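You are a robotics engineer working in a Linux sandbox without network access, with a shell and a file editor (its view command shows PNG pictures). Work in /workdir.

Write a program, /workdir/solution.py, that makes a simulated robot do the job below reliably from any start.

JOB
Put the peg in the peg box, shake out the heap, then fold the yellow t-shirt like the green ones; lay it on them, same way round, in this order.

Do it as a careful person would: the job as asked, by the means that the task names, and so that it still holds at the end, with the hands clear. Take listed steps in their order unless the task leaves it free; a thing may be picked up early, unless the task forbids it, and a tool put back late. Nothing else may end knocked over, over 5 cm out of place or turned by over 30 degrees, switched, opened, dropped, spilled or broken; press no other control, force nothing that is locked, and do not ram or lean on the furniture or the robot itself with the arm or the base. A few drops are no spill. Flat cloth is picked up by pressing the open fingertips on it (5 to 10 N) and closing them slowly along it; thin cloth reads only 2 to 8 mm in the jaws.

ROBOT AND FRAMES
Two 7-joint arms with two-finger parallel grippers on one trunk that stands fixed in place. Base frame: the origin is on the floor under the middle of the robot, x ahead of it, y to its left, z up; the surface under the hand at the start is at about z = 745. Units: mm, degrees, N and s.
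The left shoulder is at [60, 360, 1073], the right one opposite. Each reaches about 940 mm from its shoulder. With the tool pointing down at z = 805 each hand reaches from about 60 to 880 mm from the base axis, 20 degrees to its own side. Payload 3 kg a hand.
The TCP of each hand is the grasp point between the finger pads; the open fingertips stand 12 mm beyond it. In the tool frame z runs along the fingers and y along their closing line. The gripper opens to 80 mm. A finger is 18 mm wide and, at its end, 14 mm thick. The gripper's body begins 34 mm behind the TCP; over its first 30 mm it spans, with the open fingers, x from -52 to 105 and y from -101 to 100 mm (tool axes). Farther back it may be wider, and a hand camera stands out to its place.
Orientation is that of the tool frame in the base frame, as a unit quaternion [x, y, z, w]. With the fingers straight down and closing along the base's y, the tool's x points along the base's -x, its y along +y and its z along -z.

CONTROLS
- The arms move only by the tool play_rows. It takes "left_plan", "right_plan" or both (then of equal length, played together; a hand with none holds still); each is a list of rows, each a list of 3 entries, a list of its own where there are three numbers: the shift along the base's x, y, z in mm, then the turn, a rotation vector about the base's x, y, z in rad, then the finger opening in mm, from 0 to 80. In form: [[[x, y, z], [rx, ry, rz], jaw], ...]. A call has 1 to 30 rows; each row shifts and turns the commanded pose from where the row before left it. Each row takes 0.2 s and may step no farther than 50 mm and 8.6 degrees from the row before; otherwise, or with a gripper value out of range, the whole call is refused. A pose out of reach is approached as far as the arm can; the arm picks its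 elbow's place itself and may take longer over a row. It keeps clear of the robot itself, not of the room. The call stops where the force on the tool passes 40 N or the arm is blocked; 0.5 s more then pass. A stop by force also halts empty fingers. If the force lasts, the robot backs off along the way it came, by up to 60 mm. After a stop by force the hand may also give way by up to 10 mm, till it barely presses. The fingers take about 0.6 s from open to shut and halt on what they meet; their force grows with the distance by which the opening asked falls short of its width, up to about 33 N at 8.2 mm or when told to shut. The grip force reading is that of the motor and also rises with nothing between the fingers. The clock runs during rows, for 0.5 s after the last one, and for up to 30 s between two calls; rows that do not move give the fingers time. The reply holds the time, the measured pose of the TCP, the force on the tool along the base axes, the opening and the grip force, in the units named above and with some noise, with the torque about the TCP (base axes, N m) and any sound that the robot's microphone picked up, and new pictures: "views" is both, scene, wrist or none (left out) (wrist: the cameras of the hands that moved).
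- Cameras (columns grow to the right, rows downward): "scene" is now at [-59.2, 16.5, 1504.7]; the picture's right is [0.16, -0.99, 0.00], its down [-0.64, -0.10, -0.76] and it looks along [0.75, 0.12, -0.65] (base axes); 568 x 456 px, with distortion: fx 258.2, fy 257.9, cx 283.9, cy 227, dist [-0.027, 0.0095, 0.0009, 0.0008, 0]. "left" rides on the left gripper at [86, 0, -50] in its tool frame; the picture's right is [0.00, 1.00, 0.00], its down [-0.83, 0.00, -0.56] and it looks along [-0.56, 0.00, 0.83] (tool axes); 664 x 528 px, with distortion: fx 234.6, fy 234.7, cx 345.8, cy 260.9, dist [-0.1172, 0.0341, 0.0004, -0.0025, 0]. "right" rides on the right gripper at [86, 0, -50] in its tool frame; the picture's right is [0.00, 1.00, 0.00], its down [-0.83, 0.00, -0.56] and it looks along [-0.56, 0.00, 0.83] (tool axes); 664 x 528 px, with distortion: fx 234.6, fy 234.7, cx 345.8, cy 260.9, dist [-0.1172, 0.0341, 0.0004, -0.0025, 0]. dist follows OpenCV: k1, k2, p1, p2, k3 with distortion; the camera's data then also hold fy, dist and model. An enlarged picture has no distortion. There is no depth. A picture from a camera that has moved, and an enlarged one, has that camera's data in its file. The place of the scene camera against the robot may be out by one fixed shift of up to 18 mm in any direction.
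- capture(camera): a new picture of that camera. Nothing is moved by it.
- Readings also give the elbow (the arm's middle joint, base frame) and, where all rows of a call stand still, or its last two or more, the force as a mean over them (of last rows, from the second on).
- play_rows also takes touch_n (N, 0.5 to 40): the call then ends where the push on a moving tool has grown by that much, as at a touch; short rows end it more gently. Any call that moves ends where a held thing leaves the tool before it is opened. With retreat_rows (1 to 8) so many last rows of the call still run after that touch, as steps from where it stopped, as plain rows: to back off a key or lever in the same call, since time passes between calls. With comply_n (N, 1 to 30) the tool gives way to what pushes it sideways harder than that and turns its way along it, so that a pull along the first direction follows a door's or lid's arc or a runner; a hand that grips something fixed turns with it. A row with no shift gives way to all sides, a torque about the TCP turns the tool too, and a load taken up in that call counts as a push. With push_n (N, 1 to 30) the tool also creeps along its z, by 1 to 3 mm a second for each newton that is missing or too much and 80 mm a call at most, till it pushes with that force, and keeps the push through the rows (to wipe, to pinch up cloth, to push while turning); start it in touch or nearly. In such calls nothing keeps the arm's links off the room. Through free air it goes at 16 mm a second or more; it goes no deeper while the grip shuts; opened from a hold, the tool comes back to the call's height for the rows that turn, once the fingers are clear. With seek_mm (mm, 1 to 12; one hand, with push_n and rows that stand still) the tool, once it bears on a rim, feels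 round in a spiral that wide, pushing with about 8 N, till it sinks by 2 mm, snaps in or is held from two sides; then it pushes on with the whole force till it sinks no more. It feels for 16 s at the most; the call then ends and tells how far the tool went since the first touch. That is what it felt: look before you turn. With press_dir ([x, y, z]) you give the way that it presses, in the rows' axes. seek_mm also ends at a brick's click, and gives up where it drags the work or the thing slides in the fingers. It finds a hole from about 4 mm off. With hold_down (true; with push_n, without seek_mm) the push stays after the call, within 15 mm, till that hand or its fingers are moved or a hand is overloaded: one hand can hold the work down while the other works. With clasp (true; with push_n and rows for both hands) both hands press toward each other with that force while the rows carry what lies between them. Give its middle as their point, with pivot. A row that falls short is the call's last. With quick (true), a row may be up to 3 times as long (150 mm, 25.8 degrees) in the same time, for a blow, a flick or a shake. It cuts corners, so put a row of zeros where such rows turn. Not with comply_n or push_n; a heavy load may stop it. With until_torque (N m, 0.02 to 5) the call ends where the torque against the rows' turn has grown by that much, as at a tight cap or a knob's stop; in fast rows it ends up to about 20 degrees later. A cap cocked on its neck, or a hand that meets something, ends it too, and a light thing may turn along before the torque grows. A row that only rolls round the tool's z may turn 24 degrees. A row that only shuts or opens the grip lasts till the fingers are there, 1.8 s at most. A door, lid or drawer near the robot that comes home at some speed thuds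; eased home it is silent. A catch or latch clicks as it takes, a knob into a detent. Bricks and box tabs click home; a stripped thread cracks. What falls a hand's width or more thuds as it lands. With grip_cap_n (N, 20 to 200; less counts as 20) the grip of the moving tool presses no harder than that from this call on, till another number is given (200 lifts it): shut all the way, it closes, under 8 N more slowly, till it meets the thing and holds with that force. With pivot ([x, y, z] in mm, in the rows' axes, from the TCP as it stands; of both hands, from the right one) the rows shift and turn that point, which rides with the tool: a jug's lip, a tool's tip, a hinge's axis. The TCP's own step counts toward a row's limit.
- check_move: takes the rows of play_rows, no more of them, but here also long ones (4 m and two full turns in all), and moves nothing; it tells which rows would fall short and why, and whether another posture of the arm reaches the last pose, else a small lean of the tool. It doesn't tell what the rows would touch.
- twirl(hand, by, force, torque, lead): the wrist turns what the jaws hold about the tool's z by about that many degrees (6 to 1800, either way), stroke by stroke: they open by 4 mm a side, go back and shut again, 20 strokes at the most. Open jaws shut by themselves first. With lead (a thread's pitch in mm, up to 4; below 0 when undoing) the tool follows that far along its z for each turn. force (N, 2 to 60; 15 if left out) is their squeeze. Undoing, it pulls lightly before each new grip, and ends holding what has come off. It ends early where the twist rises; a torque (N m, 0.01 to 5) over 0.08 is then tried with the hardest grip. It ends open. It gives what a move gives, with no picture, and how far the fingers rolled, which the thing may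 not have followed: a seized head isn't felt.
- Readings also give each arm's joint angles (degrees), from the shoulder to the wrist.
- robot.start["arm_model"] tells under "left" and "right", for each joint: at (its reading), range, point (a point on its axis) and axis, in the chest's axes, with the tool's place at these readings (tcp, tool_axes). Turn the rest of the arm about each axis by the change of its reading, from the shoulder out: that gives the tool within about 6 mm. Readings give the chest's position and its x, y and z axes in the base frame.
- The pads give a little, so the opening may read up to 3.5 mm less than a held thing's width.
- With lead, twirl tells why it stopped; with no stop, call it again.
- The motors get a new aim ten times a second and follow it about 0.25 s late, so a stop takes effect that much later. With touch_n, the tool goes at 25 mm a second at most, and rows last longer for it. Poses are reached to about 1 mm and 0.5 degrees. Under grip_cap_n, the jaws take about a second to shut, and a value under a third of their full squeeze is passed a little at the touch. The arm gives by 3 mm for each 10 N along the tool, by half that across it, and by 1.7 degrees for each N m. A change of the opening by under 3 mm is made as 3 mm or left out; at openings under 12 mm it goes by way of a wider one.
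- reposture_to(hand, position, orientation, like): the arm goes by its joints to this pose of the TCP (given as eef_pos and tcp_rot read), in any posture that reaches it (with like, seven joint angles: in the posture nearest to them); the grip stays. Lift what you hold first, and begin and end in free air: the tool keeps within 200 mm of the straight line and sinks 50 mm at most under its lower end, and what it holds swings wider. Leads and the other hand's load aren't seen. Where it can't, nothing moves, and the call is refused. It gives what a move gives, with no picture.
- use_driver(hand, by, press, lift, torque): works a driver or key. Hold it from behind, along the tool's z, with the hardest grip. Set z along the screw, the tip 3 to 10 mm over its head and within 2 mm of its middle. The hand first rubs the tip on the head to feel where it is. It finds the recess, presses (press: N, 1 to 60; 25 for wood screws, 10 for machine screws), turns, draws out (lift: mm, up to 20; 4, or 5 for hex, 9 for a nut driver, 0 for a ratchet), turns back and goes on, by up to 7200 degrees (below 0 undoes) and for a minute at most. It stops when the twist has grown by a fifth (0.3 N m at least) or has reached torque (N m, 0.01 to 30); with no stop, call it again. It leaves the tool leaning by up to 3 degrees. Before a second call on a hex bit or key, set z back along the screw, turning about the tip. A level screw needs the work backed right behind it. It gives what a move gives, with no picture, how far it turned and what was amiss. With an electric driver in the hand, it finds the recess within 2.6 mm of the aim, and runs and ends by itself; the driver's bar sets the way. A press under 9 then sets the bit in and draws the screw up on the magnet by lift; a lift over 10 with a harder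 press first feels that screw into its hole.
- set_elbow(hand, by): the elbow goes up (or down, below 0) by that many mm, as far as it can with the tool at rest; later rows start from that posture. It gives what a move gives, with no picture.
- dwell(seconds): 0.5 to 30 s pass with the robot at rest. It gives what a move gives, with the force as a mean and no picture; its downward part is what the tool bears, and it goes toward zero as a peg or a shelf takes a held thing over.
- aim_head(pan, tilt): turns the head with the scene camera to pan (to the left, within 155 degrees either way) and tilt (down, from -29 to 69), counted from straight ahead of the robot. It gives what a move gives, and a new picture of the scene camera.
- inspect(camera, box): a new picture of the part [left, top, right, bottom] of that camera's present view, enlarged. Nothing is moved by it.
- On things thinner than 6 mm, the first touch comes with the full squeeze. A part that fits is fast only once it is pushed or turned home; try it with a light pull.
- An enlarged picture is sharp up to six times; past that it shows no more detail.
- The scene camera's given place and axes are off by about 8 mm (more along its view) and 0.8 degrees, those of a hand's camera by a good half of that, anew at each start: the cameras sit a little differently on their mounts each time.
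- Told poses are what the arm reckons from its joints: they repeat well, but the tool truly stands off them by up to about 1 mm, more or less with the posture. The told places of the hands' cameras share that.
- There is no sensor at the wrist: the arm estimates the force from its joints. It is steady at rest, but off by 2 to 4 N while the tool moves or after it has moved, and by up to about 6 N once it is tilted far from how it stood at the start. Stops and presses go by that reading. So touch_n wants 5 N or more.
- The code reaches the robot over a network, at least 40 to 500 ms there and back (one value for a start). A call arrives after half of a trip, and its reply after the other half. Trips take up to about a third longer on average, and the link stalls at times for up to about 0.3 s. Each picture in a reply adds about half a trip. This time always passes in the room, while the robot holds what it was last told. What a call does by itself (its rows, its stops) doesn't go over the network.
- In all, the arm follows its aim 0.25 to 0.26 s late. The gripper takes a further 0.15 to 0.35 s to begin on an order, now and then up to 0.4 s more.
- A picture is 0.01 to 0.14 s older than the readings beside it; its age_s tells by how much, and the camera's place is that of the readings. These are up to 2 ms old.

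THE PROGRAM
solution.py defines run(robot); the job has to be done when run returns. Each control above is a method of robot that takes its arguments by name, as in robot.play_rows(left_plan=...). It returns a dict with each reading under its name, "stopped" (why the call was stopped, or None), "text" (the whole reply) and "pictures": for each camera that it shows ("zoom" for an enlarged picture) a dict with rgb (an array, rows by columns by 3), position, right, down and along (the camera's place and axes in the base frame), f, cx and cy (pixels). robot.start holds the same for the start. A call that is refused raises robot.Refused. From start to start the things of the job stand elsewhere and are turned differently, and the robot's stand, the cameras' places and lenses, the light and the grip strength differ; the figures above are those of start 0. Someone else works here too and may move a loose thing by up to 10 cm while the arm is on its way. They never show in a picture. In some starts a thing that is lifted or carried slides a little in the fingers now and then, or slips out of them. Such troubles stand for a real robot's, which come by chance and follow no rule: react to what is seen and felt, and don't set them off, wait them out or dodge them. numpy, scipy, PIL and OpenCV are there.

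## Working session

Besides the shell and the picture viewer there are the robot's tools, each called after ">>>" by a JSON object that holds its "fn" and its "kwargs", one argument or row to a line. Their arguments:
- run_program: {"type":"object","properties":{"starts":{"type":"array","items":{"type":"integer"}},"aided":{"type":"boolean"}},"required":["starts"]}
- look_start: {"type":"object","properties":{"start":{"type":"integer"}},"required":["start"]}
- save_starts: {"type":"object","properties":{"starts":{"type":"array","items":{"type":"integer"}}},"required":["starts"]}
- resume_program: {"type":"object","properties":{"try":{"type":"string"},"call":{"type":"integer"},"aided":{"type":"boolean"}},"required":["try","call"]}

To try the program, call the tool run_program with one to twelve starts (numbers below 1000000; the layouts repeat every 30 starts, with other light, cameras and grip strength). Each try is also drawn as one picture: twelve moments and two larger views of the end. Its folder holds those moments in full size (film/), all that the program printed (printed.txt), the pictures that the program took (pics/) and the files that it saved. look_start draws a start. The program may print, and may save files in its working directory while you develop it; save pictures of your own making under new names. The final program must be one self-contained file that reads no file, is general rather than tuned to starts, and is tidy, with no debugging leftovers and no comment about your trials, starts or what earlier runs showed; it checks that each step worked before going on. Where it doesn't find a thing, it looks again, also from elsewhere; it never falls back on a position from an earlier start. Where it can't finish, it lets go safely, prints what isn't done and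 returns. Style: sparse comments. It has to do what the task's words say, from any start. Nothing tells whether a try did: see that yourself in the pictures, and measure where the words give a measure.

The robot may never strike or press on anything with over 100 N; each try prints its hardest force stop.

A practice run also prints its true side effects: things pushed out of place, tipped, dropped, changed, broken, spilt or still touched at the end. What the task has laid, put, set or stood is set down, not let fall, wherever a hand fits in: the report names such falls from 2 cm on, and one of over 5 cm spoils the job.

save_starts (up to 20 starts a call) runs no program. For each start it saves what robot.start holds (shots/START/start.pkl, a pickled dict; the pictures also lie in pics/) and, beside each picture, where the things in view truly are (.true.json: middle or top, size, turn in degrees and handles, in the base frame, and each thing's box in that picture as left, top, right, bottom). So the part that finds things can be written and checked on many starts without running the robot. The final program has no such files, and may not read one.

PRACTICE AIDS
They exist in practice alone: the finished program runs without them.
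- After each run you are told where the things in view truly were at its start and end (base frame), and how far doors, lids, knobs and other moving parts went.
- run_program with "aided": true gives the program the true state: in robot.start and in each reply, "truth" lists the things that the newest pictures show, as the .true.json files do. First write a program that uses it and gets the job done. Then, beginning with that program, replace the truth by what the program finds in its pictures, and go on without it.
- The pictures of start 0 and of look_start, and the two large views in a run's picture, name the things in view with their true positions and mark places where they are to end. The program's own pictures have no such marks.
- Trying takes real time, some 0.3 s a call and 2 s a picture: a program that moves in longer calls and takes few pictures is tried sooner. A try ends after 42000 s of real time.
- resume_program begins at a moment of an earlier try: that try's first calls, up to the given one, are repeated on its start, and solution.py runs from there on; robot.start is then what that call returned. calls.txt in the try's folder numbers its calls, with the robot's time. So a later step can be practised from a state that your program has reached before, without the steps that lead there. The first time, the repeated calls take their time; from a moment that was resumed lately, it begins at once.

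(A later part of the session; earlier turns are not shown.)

```bash
cd /workdir && cat dev/p1_arms.py
```

```text
import math
import numpy as np
import cv2
from scipy import ndimage as ndi
from scipy.optimize import least_squares
from scipy.spatial.transform import Rotation as Rot

HANDS = ("left", "right")
SIDE = {"left": 1, "right": -1}
OTHER = {"left": "right", "right": "left"}
SHOULDER = {h: np.array([60.0, 360.0 * SIDE[h], 1073.0]) for h in HANDS}
DOWN = Rot.from_quat([0, 1, 0, 0])
TABLE = 745.0
TIP = 12.0
UNDERSIDE = np.array([[x, y, -33] for x in (-52, -10, 32) for y in range(-100, 101, 25)]
                     + [[x, y, -33] for x in (60, 85, 105) for y in (-25, 0, 25)])


def unit(v):
    v = np.asarray(v, float)
    return v / max(np.linalg.norm(v), 1e-9)


def dist(a, b):
    return float(np.linalg.norm(np.subtract(a, b)))


def heading(v):
    return math.degrees(math.atan2(v[1], v[0]))


def toward(deg):
    return np.array([math.cos(math.radians(deg)), math.sin(math.radians(deg))])


def nearest(angle, to, period=360.0):
    return to + (angle - to + period / 2) % period - period / 2


def rotation(pose):
    """A pose is x, y, z, yaw and the lean of the fingertips toward x and y."""
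    return Rot.from_rotvec(np.radians([pose[5], -pose[4], 0])) * Rot.from_euler("z", pose[3], degrees=True) * DOWN


def stretch_of(hand, pose):
    """Distance from shoulder to wrist; the arm is straight at 719 mm."""
    z = rotation(pose).apply([0, 0, 1])
    d = pose[:3] - 207 * z - SHOULDER[hand]
    return np.linalg.norm(d - 88 * unit(d - (d @ z) * z))


def pose_at(hand, xy, z, yaw, lean=(0, 0), level=False):
    """The pose, leaned outward or inward as the reach requires; level keeps both fingers at one height."""
    pose = np.array([xy[0], xy[1], z, yaw, lean[0], lean[1]], float)
    out = unit(pose[:2] - SHOULDER[hand][:2])
    if level:
        out = toward(nearest(yaw, heading(out), 180))
    for _ in range(40):
        stretch = stretch_of(hand, pose)
        if 228 < stretch < 706 or np.linalg.norm(pose[4:]) > (30 if level else 52):
            break
        pose[4:] += 2 * out * np.sign(stretch - 500)
    return pose


def tips_at(hand, xy, z, yaw, lean=(0, 0), opening=0, level=False):
    """The pose with the fingertips at xy and their lowest edge at height z."""
    pose = pose_at(hand, xy, z + TIP, yaw, lean, level)
    x, y, along = rotation(pose).as_matrix().T
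    pose[:3] = np.r_[xy, z + 9 * abs(x[2]) + (opening / 2 + 14) * abs(y[2])] - TIP * along
    return pose


def within(hand, xy, reach):
    """The point, drawn toward the shoulder where it lies farther off than that."""
    out = xy - SHOULDER[hand][:2]
    return SHOULDER[hand][:2] + min(reach, np.linalg.norm(out)) * unit(out)


def shifted(pose, xy=(0, 0), z=0):
    return pose + np.r_[xy, z, 0, 0, 0]


def mid_yaw(hand, xy):
    """The middle of the wrist's range."""
    return heading(xy[:2] - SHOULDER[hand][:2]) - 45 * SIDE[hand]


def easy_yaw(hand, xy, yaw, period=180):
    return nearest(yaw, mid_yaw(hand, xy), period)


class Stuck(Exception):
    """The job can't go on."""


class Arms:
    def __init__(self, robot):
        self.robot = robot
        self.last = robot.start
        self.jaw = {h: 0.0 if self.last[h + "_finger_force"] > 5 else min(80.0, self.opening(h)) for h in HANDS}
        self.mount = dict.fromkeys(HANDS)
        self.arrived = True
        self.obstacles = {}
        self.misses = 0

    def opening(self, hand):
        return self.last[hand + "_opening"]

    def pose(self, hand):
        p = np.array(self.last[hand + "_eef_pos"], float)
        rot = Rot.from_quat(self.last[hand + "_tcp_rot"])
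        z = rot.apply([0, 0, 1])
        lean = unit(z[:2]) * math.degrees(math.acos(np.clip(-z[2], -1, 1)))
        x = Rot.from_rotvec(np.radians([-lean[1], lean[0], 0])).apply(rot.apply([-1, 0, 0]))
        return np.array([*p, easy_yaw(hand, p, heading(x), 360), *lean])

    def picture(self, hand):
        """The hand's picture in the last reply, with its camera's place corrected."""
        pic, pose = self.last["pictures"][hand], self.pose(hand)
        if self.mount[hand] is None and self.opening(hand) > 70:
            self.mount[hand] = mount_error(pic, pose, self.opening(hand))
        if self.mount[hand] is None:
            return pic
        return dict(pic, position=pic["position"] + rotation(pose).apply(self.mount[hand]))

    def look(self, hand, xy, height, yaw=0, first=(), also=None):
        step = {hand: viewpoint(hand, xy, height, yaw), **(also or {})}
        self.move(*first, step, {"wait": 1}, views="wrist")
        return self.picture(hand)

    def holds(self, hand):
        return self.jaw[hand] == 0 and self.opening(hand) > 0.6

    def tidy(self):
        """Bring back up an elbow that has swung far to one side."""
        for hand in HANDS:
            if abs(self.last[hand + "_joint angles"][2]) > 35:
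                pose = self.pose(hand)
                swing = -heading(pose[:3] - SHOULDER[hand])
                try:
                    self.last = self.robot.reposture_to(
                        hand=hand, position=self.last[hand + "_eef_pos"], orientation=self.last[hand + "_tcp_rot"],
                        like=[swing, -10, 0, 130, 0, 60, float(swing + pose[3])])
                except self.robot.Refused:
                    pass

    def raised(self, hand, z):
        pose = self.pose(hand)
        pose[2] = max(pose[2], z)
        return pose

    def floor(self, xy, margin=0):
        """The height of the table, or of what stands on it."""
        z = np.full(np.shape(xy)[:-1], TABLE)
        for rect, top in self.obstacles.values():
            z = np.where(rect.covers(xy, margin), np.maximum(z, top), z)
        return z

    def sunk(self, pose):
        """By how much the gripper's body or its camera would be too low."""
        pts = pose[:3] + rotation(pose).apply(UNDERSIDE)
        return max(0, (np.maximum(self.floor(pts[:, :2], 10) + 2, TABLE + 9) - pts[:, 2]).max())

    def feasible(self, hand, pose):
        pose = pose_at(hand, pose, pose[2], pose[3], pose[4:])
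        return shifted(pose, z=self.sunk(pose))

    def move(self, *steps, speed=80.0, **options):
        """Each step maps hands to poses; it may also hold 'jaw', 'speed' and 'wait'."""
        hands = [h for h in HANDS if any(h in s or h in s.get("jaw", {}) for s in steps)]
        now = {h: self.pose(h) for h in hands}
        plans = {h: [] for h in hands}
        for step in steps:
            self.jaw.update(step.get("jaw", {}))
            goal = {h: self.feasible(h, step[h]) if h in step else now[h] for h in hands}
            v = step.get("speed", speed)
            n = step.get("wait", 1)
            for h in hands:
                d = goal[h] - now[h]
                turn = abs(d[3]) + np.linalg.norm(d[4:]) * 1.5
                n = max(n, math.ceil(np.linalg.norm(d[:3]) / v), math.ceil(turn / (18 if v > 48 else 8)))
            for h in hands:
                way = list(np.linspace(now[h], goal[h], n + 1))
                if v <= 48:
                    way[1:-1] = [self.feasible(h, pose) for pose in way[1:-1]]
                for a, b in zip(way, way[1:]):
                    turn = (rotation(b) * rotation(a).inv()).as_rotvec()
                    plans[h].append([(b - a)[:3].tolist(), np.round(turn, 9).tolist(), float(self.jaw[h])])
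            now = goal
        self.play(plans, **options)
        self.arrived = all(dist(self.pose(h)[:3], now[h][:3]) < 12 for h in hands)
        return self.arrived

    def play(self, plans, views=None, **options):
        n = len(next(iter(plans.values())))
        for i in range(0, n, 30):
            call = {h + "_plan": rows[i:i + 30] for h, rows in plans.items()}
            if any(np.linalg.norm(r[0]) > 49.5 or np.linalg.norm(r[1]) > 0.148 for rows in call.values() for r in rows):
                call["quick"] = True
            if views:
                call["views"] = views
            self.last = self.robot.play_rows(**call, **options)
            if self.last["stopped"] or "out of reach" in self.last["text"]:
                break
```

```bash
cd /workdir && cat dev/p4_cloth.py
```

```text
PILE_TOP, BOX_TOP = TABLE + 42, TABLE + 57


class Area:
    """The free part of the table, and where the collar is to lie for folding."""

    def __init__(self, near, right, box, pile):
        self.near, self.box = near, box
        self.left = min(box.pts[:, 1].min(), pile.pts[:, 1].min() - 10, right + 720)
        self.middle = np.array([590, (right + self.left) / 2])
        self.collar = np.array([max(near + 22, 315), min(self.left - 278, -55)])

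    def roll(self, xy):
        """The lean that lifts the left hand's camera over the peg box when its fingertips are at xy."""
        return float(np.interp(np.linalg.norm(self.box.pts - xy - (0, 90), axis=1).min(), [45, 90], [9, 0]))


def rest(hand):
    return pose_at(hand, (520, 390 * SIDE[hand]), TABLE + 290, -45 * SIDE[hand])


def view_cloth(arms, about, z=TABLE + 4, height=470):
    """Look down on the shirt with both hands empty."""
    for shift in ((0, 0), (80, -160), (-100, 320), (0, 200), (0, -360)):
        first = [{h: arms.raised(h, TABLE + 110) for h in HANDS}]
        also = {"left": rest("left"), "jaw": dict.fromkeys(HANDS, 80)}
        about = np.add(about, shift)
        cloth = Cloth(arms.look("right", about, height, first=first, also=also), about, z)
        arrived = arms.arrived
        if not arrived:
            arms.move({h: shifted(arms.pose(h), (0, 80 * SIDE[h]), 30) for h in HANDS})
        arms.tidy()
        if arrived and cloth.area > 8000:
            return cloth
    raise Stuck("the yellow t-shirt can't be seen")


def pinch_pose(arms, hand, xy, yaw, lean, opening):
    """Fingertips just over the surface. At the limits of its reach the hand leans less as asked, or turns."""
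    z = arms.floor(xy) + (0.7 if arms.misses == 0 else -0.3)
    for turn in sorted(range(-200, 201, 10), key=lambda a: min(abs(a), abs(abs(a) - 180) + 35)):
        if abs(yaw + turn - mid_yaw(hand, xy)) < 155:
            turned = Frame((0, 0), 90 + nearest(turn, 0, 180)).at(*lean)
            for share in (1, 0.5, 0):
                pose = tips_at(hand, xy, z, yaw + turn, share * turned, opening, level=True)
                if dist(arms.feasible(hand, pose), pose) < 0.1:
                    return pose
    return None


def pinch(arms, spots, opening=40):
    """Press the open fingertips on the cloth and shut them slowly; spots gives each hand its xy, yaw and lean."""
    low = {h: pinch_pose(arms, h, *spot, opening) for h, spot in spots.items()}
    held = False
    if all(pose is not None for pose in low.values()):
        def at(z):
            return {h: shifted(pose, z=z) for h, pose in low.items()}

        up = {h: arms.raised(h, TABLE + 90) for h in spots}
        if arms.move({**up, "jaw": dict.fromkeys(spots, opening)}, at(70), {**at(16), "speed": 30}):
            tilt = min(abs(rotation(pose).as_matrix()[2, 1]) for pose in low.values())
            shut = [{**at(-k * (0.2 + 0.3 * tilt * opening)), "jaw": dict.fromkeys(spots, (1 - k) * opening)} for k in (0.25, 0.5, 0.75, 1)]
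            arms.move({**at(0), "speed": 9}, *shut, {"wait": 2})
            held = not arms.last["stopped"] and all(arms.holds(h) for h in spots)
    arms.misses = 0 if held else arms.misses + 1
    return held


def let_go(arms, onward, opening=40):
    """Open the hands and draw them up and on, each along its own direction."""
    away = {h: shifted(arms.pose(h), 18 * np.asarray(way), 8) for h, way in onward.items()}
    clear = {h: shifted(away[h], 10 * np.asarray(way), 70) for h, way in onward.items()}
    arms.move({"jaw": dict.fromkeys(onward, opening)}, away, clear, speed=40)


def put_down(arms, onward=(0, 0), opening=36):
    """Lower whatever cloth is still held high, and let go."""
    high = [h for h in HANDS if arms.holds(h) and arms.pose(h)[2] > PILE_TOP + 40]
    if high:
        arms.move({h: pose_at(h, arms.pose(h), PILE_TOP + 30, arms.pose(h)[3]) for h in high}, speed=45)
    busy = [h for h in HANDS if arms.jaw[h] == 0 or arms.pose(h)[2] < TABLE + 60]
    if busy:
        let_go(arms, dict.fromkeys(busy, onward), opening)


def shake(poses, times=2):
    low = {h: shifted(p, z=-70) for h, p in poses.items()}
    return [{**low, "speed": 140}, {**poses, "speed": 140}] * times


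def lifted(arms, hands, by):
    return {h: shifted(arms.pose(h), z=by) for h in hands}


def spots_abreast(points, pitch=0, area=None):
    """Both hands side by side, closing across the line between them; pitch leans their tips away from the robot."""
    frame = Frame((0, 0), heading(points["left"] - points["right"]) - 90)
    spots = {}
    for hand, xy in points.items():
        across, ahead = frame.local(xy - SHOULDER[hand][:2])
        far = np.interp(math.hypot(across, ahead), [420, 560], [0, 1])
        # Close to its shoulder a hand leans well only within its arm's plane; farther out the wrists keep apart.
        roll = (1 - far) * pitch * np.clip(across / max(ahead, 1), -1, 1)
        close, lift = dist(*points.values()) < 200, area.roll(points["left"]) if area else 0
        roll += close * far * 3 - lift if hand == "left" else -close * (far * 9 + lift / 3)
        spots[hand] = xy, frame.angle - 90 * SIDE[hand], roll * frame.u + pitch * frame.v
    return spots


def abreast(frame, v, z, gap, pitch=0):
    spots = spots_abreast({h: frame.at(-SIDE[h] * gap / 2, v) for h in HANDS}, pitch)
    return {h: tips_at(h, xy, z, yaw, lean) for h, (xy, yaw, lean) in spots.items()}


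def span(arms):
    return dist(*(pose[:3] + rotation(pose).apply([0, 0, TIP]) for pose in map(arms.pose, HANDS)))


def pinch_end(arms, area, frame, u, v):
    """Take the cloth at two points that lie left and right of a frame's middle."""
    right, left = sorted((frame.at(s * u, v - 4 * min(arms.misses, 3)) for s in (1, -1)), key=lambda p: p[1])
    return pinch(arms, spots_abreast({"left": left, "right": right}, 0, area))


def tip_spot(arms, hand, cloth, score):
    tip, inward = cloth.tip(score)
    yaw = easy_yaw(hand, tip, heading(inward), 360)
    return tip + (14 + 14 * min(arms.misses, 3)) * inward, yaw, (0, 0)


def trail(arms, hand, start, end, yaw, also=None):
    """Shake what the hand holds, then trail it over the table so that its lowest tip lies last."""
    top = {hand: pose_at(hand, start, start[2], yaw)}
    arms.move({**lifted(arms, [hand], 150), **(also or {})}, top, *shake(top), {hand: pose_at(hand, end, end[2], yaw), "speed": 65})
    return arms.arrived and arms.holds(hand)


def open_heap(arms, area, cloth):
    """Take the heap by its top and shake it out."""
    top = cloth.pts[np.argmax(cloth.depth(cloth.pts) - cloth.away(cloth.pts.mean(0)))]
    x, y = area.near + 300, area.left - 170
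    shaken = False
    for z in (70, 45, 25):
        over = {"right": pose_at("right", top, TABLE + 155, 90), "jaw": {"right": 50}}
        arms.move(over, {"right": pose_at("right", top, TABLE + z, 90), "speed": 40}, {"jaw": {"right": 0}})
        if arms.holds("right"):
            shaken = trail(arms, "right", (x, y, TABLE + 470), (x, y - 400, TABLE + 40), -55)
            break
    put_down(arms)
    return shaken


def spread(arms, area):
    """Shake the cloth between both hands and lay it down away from the robot."""
    frame, gap = Frame((max(400, area.near + 60), max(area.middle[1], area.collar[1] - 30)), 0), span(arms)
    high = abreast(frame, 0, TABLE + 385, gap)
    arms.move(lifted(arms, HANDS, 90), high, *shake(high, 3), abreast(frame, 0, TABLE + 305, gap),
              {**abreast(frame, 330, TABLE + 20, gap), "speed": 60})
    put_down(arms, (1, 0))


def draw_out(arms, area, cloth, hand, score):
    """Hang the cloth from a tip, take its lowest tip with the other hand and spread it between the two."""
    other, side = OTHER[hand], SIDE[hand]
    x, y = within(hand, np.array([area.near + 260, max(area.middle[1] - side * 230, -330)]), 840)
    start, end = np.array([x, y, TABLE + 540]), np.array([max(area.near + 170, 420), y + side * 560, TABLE + 95])
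    aside = pose_at(other, (470, min(side * y - 330, -390) * side), TABLE + 260, 45 * side)
    spot = tip_spot(arms, hand, cloth, score)
    arms.move({hand: pose_at(hand, spot[0], TABLE + 140, easy_yaw(hand, spot[0], spot[1])), other: aside})
    if not (pinch(arms, {hand: spot}) and trail(arms, hand, start, end, -80 * side)):
        return False
    about = (start + 0.25 * (end - start))[:2]
    for _ in range(3):
        first = [{other: arms.raised(other, TABLE + 110), "jaw": {other: 80}}]
        cloth = Cloth(arms.look(other, about, 380, 80 * side, first), about)
        if cloth.area > 5000:
            score = cloth.away(end[:2]) * (side * (end[1] - cloth.pts[:, 1]) > 0)
            if pinch(arms, {other: tip_spot(arms, other, cloth, score)}):
                spread(arms, area)
                return True
    return False


def spread_by_tips(arms, area, cloth, hand):
    """Spread it anew between the tip that this hand held and the tip that hung lowest."""
    x, y = cloth.pts.T
    score = {hand: SIDE[hand] * y + 0.3 * x, OTHER[hand]: -0.5 * SIDE[hand] * y - x}
    if not pinch(arms, {h: tip_spot(arms, h, cloth, score[h]) for h in HANDS}):
        return False
    spread(arms, area)
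    return True


def spread_by_hem(arms, area, hem):
    """Shake the shirt upside down, which frees its shoulders, and lay those down nearest to the robot."""
    if not pinch_end(arms, area, hem, HALF - 20, -10):
        return False
    frame, gap = Frame((max(370, area.near + 50), area.collar[1]), 0), span(arms)
    high = abreast(frame, 120, TABLE + LENGTH + 100, gap)
    arms.move(lifted(arms, HANDS, 150), high, *shake(high, 3), abreast(frame, 0, TABLE + LENGTH + 10, gap),
              {**abreast(frame, 440, TABLE + 50, gap), "speed": 55})
    put_down(arms, (1, 0))
    return True


def lay_flat(arms, area, collar):
    """Take the shirt by its shoulders, shake it and lay it down, collar toward the robot."""
    if not pinch_end(arms, area, collar, HALF, top_edge(HALF) - 8):
        return False
    gap, drop = span(arms), LENGTH + top_edge(HALF) - 10
    frame = Frame(area.collar + (LENGTH - drop, 0), 0)
    high = abreast(frame, drop - 40, TABLE + drop + 100, gap)
    if arms.move(lifted(arms, HANDS, 150), high, *shake(high, 3)):
        arms.move(abreast(frame, min(drop + 95, 850 - frame.origin[0]), TABLE + drop + 45, gap), {"wait": 1},
                  abreast(frame, 50, TABLE + 28, gap), {**abreast(frame, 0, TABLE + 8, gap), "speed": 30}, speed=48)
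    put_down(arms, (-1, 0))
    return True


def sleeve_tip(cloth, frame, side):
    u, v = frame.local(cloth.pts)
    return cloth.tip(side * u + 0.3 * v)[0]


def flatten(arms, area, cloth):
    """Shake the shirt out till it lies flat and face down, collar toward the robot. Gives its outline and frame."""
    hand, done = "left", [None]
    for _ in range(18):
        (collar, collar_misfit), (hem, hem_misfit) = find_collar(cloth), find_hem(cloth)
        has_collar = collar_misfit < 3.3 and cloth.area > 76000 and abs(collar.v[0]) > 0.5 and arms.misses < 3
        has_hem = hem_misfit < 6 and abs(hem.v[0]) > 0.5 and arms.misses < 5
        note(arms, "state", done[-1], cloth.area, cloth.printed, collar_misfit, hem_misfit, arms.misses)
        if has_collar and done[-1] == "shoulders" and not cloth.printed:
            frame, misfit = fit_shirt(cloth, collar)
            sleeves = [abs(frame.local(sleeve_tip(cloth, frame, s))[0]) for s in (1, -1)]
            note(arms, "flat", frame.origin, frame.angle, misfit, sleeves)
            if misfit < 7 and min(sleeves) > HALF + 50 and dist(frame.origin, area.collar) < 45 and frame.v[0] < -0.99:
                return cloth, Frame(frame.origin, nearest(frame.angle, 180))
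        x, y = cloth.pts.T
        if cloth.printed and cloth.area > 115000 and (has_collar and collar.v[0] < 0 or has_hem and hem.v[0] > 0):
            # Bringing its left sleeve to the right turns it over.
            hand = "right"
            step = draw_out(arms, area, cloth, hand, y - 0.3 * x) and "tip"
        elif has_collar and done[-2:] != ["shoulders"] * 2:
            step = lay_flat(arms, area, collar) and "shoulders"
        elif has_hem and done[-2:] != ["hem"] * 2:
            step = spread_by_hem(arms, area, hem) and "hem"
        elif done[-1] == "tip" and cloth.area > 70000 and arms.misses < 5:
            step = spread_by_tips(arms, area, cloth, hand) and "tips"
        else:
            hand = "left" if y.max() > -300 and arms.misses % 4 < 3 else "right"
            score = cloth.away(cloth.pts.mean(0) - (0, 160 * SIDE[hand])) * (arms.floor(cloth.pts, 30) < BOX_TOP)
            step = draw_out(arms, area, cloth, hand, score) and "tip"
        done += [step] if step else []
        put_down(arms)
        cloth = view_cloth(arms, area.collar + (LENGTH / 2 if step == "shoulders" else 260, 0))
    raise Stuck("the t-shirt won't lie flat")
```

```bash
cd /workdir && cat dev/p5_fold.py dev/e6.py dev/dbg.py dev/lg.sh
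```

```text
def fold_side(arms, cloth, frame, side, half, pull):
    """Fold one side in along a line that far from the middle, after pulling the shirt toward that side.
    The left hand takes the sleeve, the right one the end of the hem."""
    out, yaw, inset = side * frame.u, frame.angle - 180, 4 * min(arms.misses, 3)
    waist = frame.at(0, 35 - LENGTH)
    spot = {"left": sleeve_tip(cloth, frame, side) - (12 + 2 * inset) * out - 6 * frame.v,
            "right": waist + (cloth.edge(waist, out) - 6 - inset) * out}
    spots = {h: (spot[h], yaw, (0, 0)) for h in HANDS}
    # A finger that closes outward takes the cloth from farther in.
    radius = {h: (spot[h] - frame.origin) @ out - half - 12 for h in HANDS}
    if side < 0:
        spots["left"] = spot["left"] - 4 * out, yaw - 60, 12 * toward(yaw - 60)
        radius["left"] += 6
        arms.move({"left": pose_at("left", frame.at(60, -105), TABLE + 130, yaw - 60),
                   "right": pose_at("right", spot["right"], TABLE + 100, yaw)})
    if not pinch(arms, spots):
        return False
    yaws = {h: arms.pose(h)[3] for h in HANDS}

    def on_arc(hand, angle, lean=0):
        c, s = toward(angle)
        xy = spot[hand] + (pull + radius[hand] * (c - 1)) * out
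        return tips_at(hand, xy, TABLE + 3 + 0.8 * radius[hand] * s + angle / 16, yaws[hand], lean * out)

    steps = [{"left": on_arc("left", a, 12) if side < 0 else on_arc("left", min(a, 140), -a / 12), "right": on_arc("right", a)}
             for a in (50, 80, 110, 140, 162, 180)]
    if pull:
        steps[:1] = [{h: shifted(on_arc(h, 25 if h == "left" else 55), by * out) for h in HANDS} for by in (-pull, 18)]
    arms.move(*steps, speed=45)
    if side > 0 and arms.arrived:
        let_go(arms, {"right": -out}, 30)
        arms.move({"right": pose_at("right", (540, arms.pose("right")[1] - 400), TABLE + 240, yaw), "speed": 110},
                  {"left": on_arc("left", 160, 5), "speed": 45}, {"left": on_arc("left", 180, 20), "speed": 45})
    put_down(arms, -out)
    return True


def fold_length(arms, area, cloth, frame):
    """Fold the shoulders over onto the hem."""
    ahead, gap = Frame(frame.origin, frame.angle - 180), 140
    start = 11 + 3 * min(arms.misses, 3) - top_edge(gap / 2)
    if not pinch(arms, spots_abreast({h: ahead.at(-SIDE[h] * gap / 2, start) for h in HANDS}, 5)):
        return False
    gap += 4
    # Lifting the shoulders draws the hem nearer, to where both hands can take it later.
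    reach = min(SHOULDER[h][0] + math.sqrt(728 ** 2 - (ahead.at(-SIDE[h] * gap / 2, LENGTH)[1] - SHOULDER[h][1]) ** 2) for h in HANDS)
    slide = np.clip(ahead.at(0, LENGTH)[0] - reach, 0, 120)
    hem = LENGTH - slide
    rise = abreast(ahead, start + max(0, 40 - 2 * slide), TABLE + max(90, 55 + 1.27 * slide), gap)
    if arms.move(abreast(ahead, start, TABLE + 20, gap, 5), rise, abreast(ahead, hem - 280, TABLE + 150, gap),
                 abreast(ahead, hem - 170, TABLE + 165, gap), speed=45, views="wrist"):
        seen = Cloth(arms.picture("right"), ahead.at(0, hem))
        found = hem - 100 + np.median([seen.edge(ahead.at(u, hem - 100), ahead.v) for u in (-60, -30, 0, 30, 60)])
        note(arms, "hem", slide, hem, found)
        hem = found if abs(found - hem) < 70 else hem
        arms.move(*(abreast(ahead, hem + v, TABLE + z, gap, pitch)
                    for v, z, pitch in ((-105, 135, -4), (-52, 90, -8), (-29, 50, -11), (-22, 20, -13))), speed=45)
    put_down(arms, ahead.v)
    return True


def fold(arms, area, cloth, frame, pile):
    """Fold the flat shirt to the pile's size. Gives its outline, and whether each fold came out straight."""
    half, done = pile.width / 2, []
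    # The left hand must reach the right sleeve afterwards.
    short = dist(frame.at(-235, -105), SHOULDER["left"][:2]) - 815
    pull = min(short, area.left - 183 - frame.origin[1], 120)
    while len(done) < 2:
        side = -1 if done else 1
        pull = pull if side > 0 and pull > 15 else 0
        if fold_side(arms, cloth, frame, side, half, pull):
            done.append(side)
            frame = Frame(frame.at(side * 8 + pull, 0), frame.angle)
        put_down(arms)
        cloth = view_cloth(arms, frame.at(0, -LENGTH / 2))
        frame, misfit = fit_shirt(cloth, frame, done)
        creases = np.array([cloth.edge(frame.at(0, v), s * frame.u) for s in done for v in (-60, -130, -210, -300, -400)])
        note(arms, "folded", done, pull, frame.origin, frame.angle, misfit, creases)
        if misfit > 10 or (np.abs(creases - half - 3) > 18).any() or arms.misses > 3:
            return cloth, False
    while arms.misses < 4:
        folded = fold_length(arms, area, cloth, frame)
        put_down(arms)
        cloth = view_cloth(arms, frame.at(0, -0.6 * LENGTH), TABLE + (10 if folded else 4))
        if folded:
            return cloth, True
        frame, _ = fit_shirt(cloth, frame, done)
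    return cloth, False


def view_pile(arms, about):
    for shift in ((0, 0), (0, 0), (60, -120), (0, 240), (-150, -120)):
        about = np.add(about, shift)
        pile = find_pile(arms.look("left", about, 400, also={"right": rest("right"), "jaw": {"left": 80}}))
        if pile and pile.whole and pile.mark is not None:
            arms.obstacles["pile"] = pile, PILE_TOP
            return pile
        about = pile.centre if pile else about
    raise Stuck("the green t-shirts can't be seen")


def is_neat(packet, pile):
    return (packet.cloth.printed and packet.stray < 15
            and -18 < packet.width - pile.width < 27 and -18 < packet.length - pile.length < 27)


def carry(arms, area, packet, there):
    """Take the folded shirt by its collar end, let it hang, and lay it down from its fold on, with its middle there."""
    here, gap, opening = packet.frame, 140, 50
    lines = {h: here.at(-SIDE[h] * gap / 2, 0) for h in HANDS}
    grip = np.mean([packet.cloth.edge(lines[h], here.v) for h in HANDS]) - 16 - 3 * min(arms.misses, 3)
    if not pinch(arms, spots_abreast({h: lines[h] + grip * here.v for h in HANDS}, -10, area), opening):
        put_down(arms)
        return False
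    note(arms, "grip")
    gap += 4
    drop, end = grip + packet.length / 2 - 12, grip - 16
    low, top = arms.floor(here.origin), arms.floor(there.origin)
    if arms.move(abreast(here, grip - 20, low + 90, gap), abreast(here, grip - 110, low + drop + 10, gap),
                 abreast(here, grip - 130, PILE_TOP + drop + 60, gap), speed=45):
        note(arms, "lifted")
        way = ((1.05, 1.0), (0.75, 0.85), (0.45, 0.6), (0.2, 0.3), (0.07, 0.1), (0, 0))
        arms.move(abreast(there, end - drop - 10, PILE_TOP + drop + 50, gap), {"wait": 1},
                  *(abreast(there, end - back * drop, top + 12 + up * drop, gap) for back, up in way), speed=45)
    put_down(arms, there.v, opening)
    return True


def stack(arms, area, cloth, pile):
    """Lay the folded shirt on the pile. Gives its outline, and whether it lies there neatly."""
    packet = Packet(cloth)
    home = packet.frame
    for _ in range(5):
        note(arms, "packet", packet.frame.origin, packet.frame.angle, packet.width, packet.length, packet.stray, cloth.printed)
        if not is_neat(packet, pile):
            break
        pile = view_pile(arms, pile.centre)
        if carry(arms, area, packet, pile.frame()):
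            first = [{h: arms.raised(h, PILE_TOP + 120) for h in HANDS}]
            pic = arms.look("left", pile.centre, 400, first=first, also={"right": rest("right"), "jaw": dict.fromkeys(HANDS, 80)})
            cloth = Cloth(pic, pile.centre, PILE_TOP + 10)
            if cloth.area > 8000:
                packet = Packet(cloth)
                u, v = pile.frame().local(cloth.pts)
                beyond = np.r_[u.max(), -u.min(), v.max(), -v.min()] - np.repeat([pile.width, pile.length], 2) / 2
                note(arms, "stacked", pile.frame().local(packet.frame.origin), packet.frame.angle - pile.frame().angle, packet.width, packet.length, packet.stray, beyond)
                if is_neat(packet, pile) and np.abs(beyond).max() < 20:
                    return cloth, True
                arms.tidy()
                if pile.covers(packet.frame.origin, 60) and not (is_neat(packet, pile) and carry(arms, area, packet, home)):
                    break
        cloth = view_cloth(arms, home.origin, TABLE + 10)
        packet = Packet(cloth)
    return cloth, False


def do_job(arms, todo):
    pics = {**{h: arms.picture(h) for h in HANDS}, "scene": arms.last["pictures"]["scene"]}
    box = find_box(pics["left"]) or find_box(pics["scene"])
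    box = stow_peg(arms, box.centre if box else arms.pose("left")[:2])
    arms.obstacles["box"] = box, BOX_TOP
    todo.pop(0)

    pile = find_pile(arms.picture("left")) or find_pile(pics["scene"])
    pile = view_pile(arms, pile.centre if pile else box.centre)
    area = Area(table_corner(arms.picture("left"))[0], table_corner(pics["right"])[1], box, pile)
    note(arms, "area", area.near, area.left, area.middle, area.collar, pile.centre, pile.width, pile.length)
    heap = Cloth(arms.picture("right"), area.middle + (120, -80), TABLE + 40)
    for _ in range(4):
        heap = view_cloth(arms, heap.pts.mean(0) if heap.area > 5000 else area.middle, TABLE + 25, 380)
        if open_heap(arms, area, heap):
            break
    cloth = view_cloth(arms, area.middle)
    for _ in range(4):
        cloth, frame = flatten(arms, area, cloth)
        del todo[:-2]
        cloth, folded = fold(arms, area, cloth, frame, pile)
        if folded:
            cloth, stacked = stack(arms, area, cloth, pile)
            if stacked:
                todo.clear()
                return
        note(arms, "again")
    raise Stuck("the t-shirt doesn't come out neat")


def run(robot):
    arms = Arms(robot)
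    todo = ["put the peg in its box", "shake out the heap", "fold the t-shirt", "lay it on the green ones"]
    try:
        do_job(arms, todo)
    except (Stuck, robot.Refused) as reason:
        put_down(arms)
        print(f"Not done: {', '.join(todo)} ({reason}).")

def note(arms, what, *values):
    log("NOTE", what, *[np.round(v, 1).tolist() if not isinstance(v, (str, bool, np.bool_, type(None))) else v for v in values])
    if what == "lifted":
        arms.robot.inspect(camera="scene", box=[150, 60, 510, 400])
    if arms.last["t"] > LIMIT.get(what, 900) or what in ("state", "again") and time.time() - T0 > REAL:
        raise Stuck("time cap " + what)

LIMIT = {"state": 150, "again": 0}; REAL = 4500
real_pinch_pose = pinch_pose
def pinch_pose(arms, hand, xy, yaw, lean, opening):
    p = real_pinch_pose(arms, hand, xy, yaw, lean, opening)
    log("   PP", hand[0], np.round(xy), round(yaw), np.round(lean), "->", None if p is None else (round(float(p[2]), 1), round(p[3] - yaw), np.round(p[4:]).astype(int).tolist()))
    return p
job = run
def run(robot):
    R = Spy(robot); job(R)
    R.inspect(camera="scene", box=[100, 120, 460, 420])

import time, traceback
T0 = time.time()
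np.set_printoptions(precision=0, suppress=True, linewidth=200)
def log(*a):
    with open("log.txt", "a") as f:
        print(*a, file=f)
def truth(rep, name):
    return [t for t in rep.get("truth", []) if t["name"] == name]

class Spy:
    def __init__(self, robot):
        self._r = robot; self.start = robot.start; self.Refused = robot.Refused; self.n = 0
        log("T0", T0)
    def __getattr__(self, name):
        def call(**kw):
            self.n += 1
            rep = getattr(self._r, name)(**kw)
            hs = [h for h in HANDS if h + "_plan" in kw]
            who = "/".join(f.name for f in traceback.extract_stack()[-7:-1] if f.name not in ("move", "play", "run", "<module>", "main"))
            s = f"#{self.n} +{time.time()-T0:.0f} t={rep.get('t')} [{who}] {name if name != 'play_rows' else ''} " + " ".join(f"{k}={v}" for k, v in kw.items() if "plan" not in k)
            if hs: s += f" rows={len(kw[hs[0]+'_plan'])}"
            for h in hs if name == "play_rows" else []:
                s += f" | {h[0]} {np.array(rep[h+'_eef_pos'][:2])} {rep[h+'_eef_pos'][2]} o={rep[h+'_opening']} F={np.array(rep[h+'_wrist_force'])} q={[int(v) for v in rep[h+'_joint angles']]}"
            extra = [l for l in rep["text"].split("\n") if not l.startswith(("t:", "left_", "right_", "chest", "head pan", "left joints", "right joints", "pictures", "stops so far")) and l]
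            if extra and name not in ("capture", "inspect"): s += f" TEXT {extra}"
            t = truth(rep, "yellow t-shirt")
            if t:
                s += "\n      T " + str([[int(v) for v in p] for p in t[0]["own_corners"] + [t[0]["neck"]]]) + " " + str({k: v for k, v in t[0].items() if k not in ("name", "own_corners", "neck", "corners", "centre", "box")})
            log(s)
            return rep
        return call

grep -v "^      T" $1 | sed 's/ F=\[[^]]*\]//g; s/quick=True//; s/views=wrist/V/; s/_run_code\///; s/real_run\///; s/\.\([] ]\)/\1/g; s/hand out of reach, approached as far as the arm can//g; s/\[ */[/g' | tr -s ' '
```

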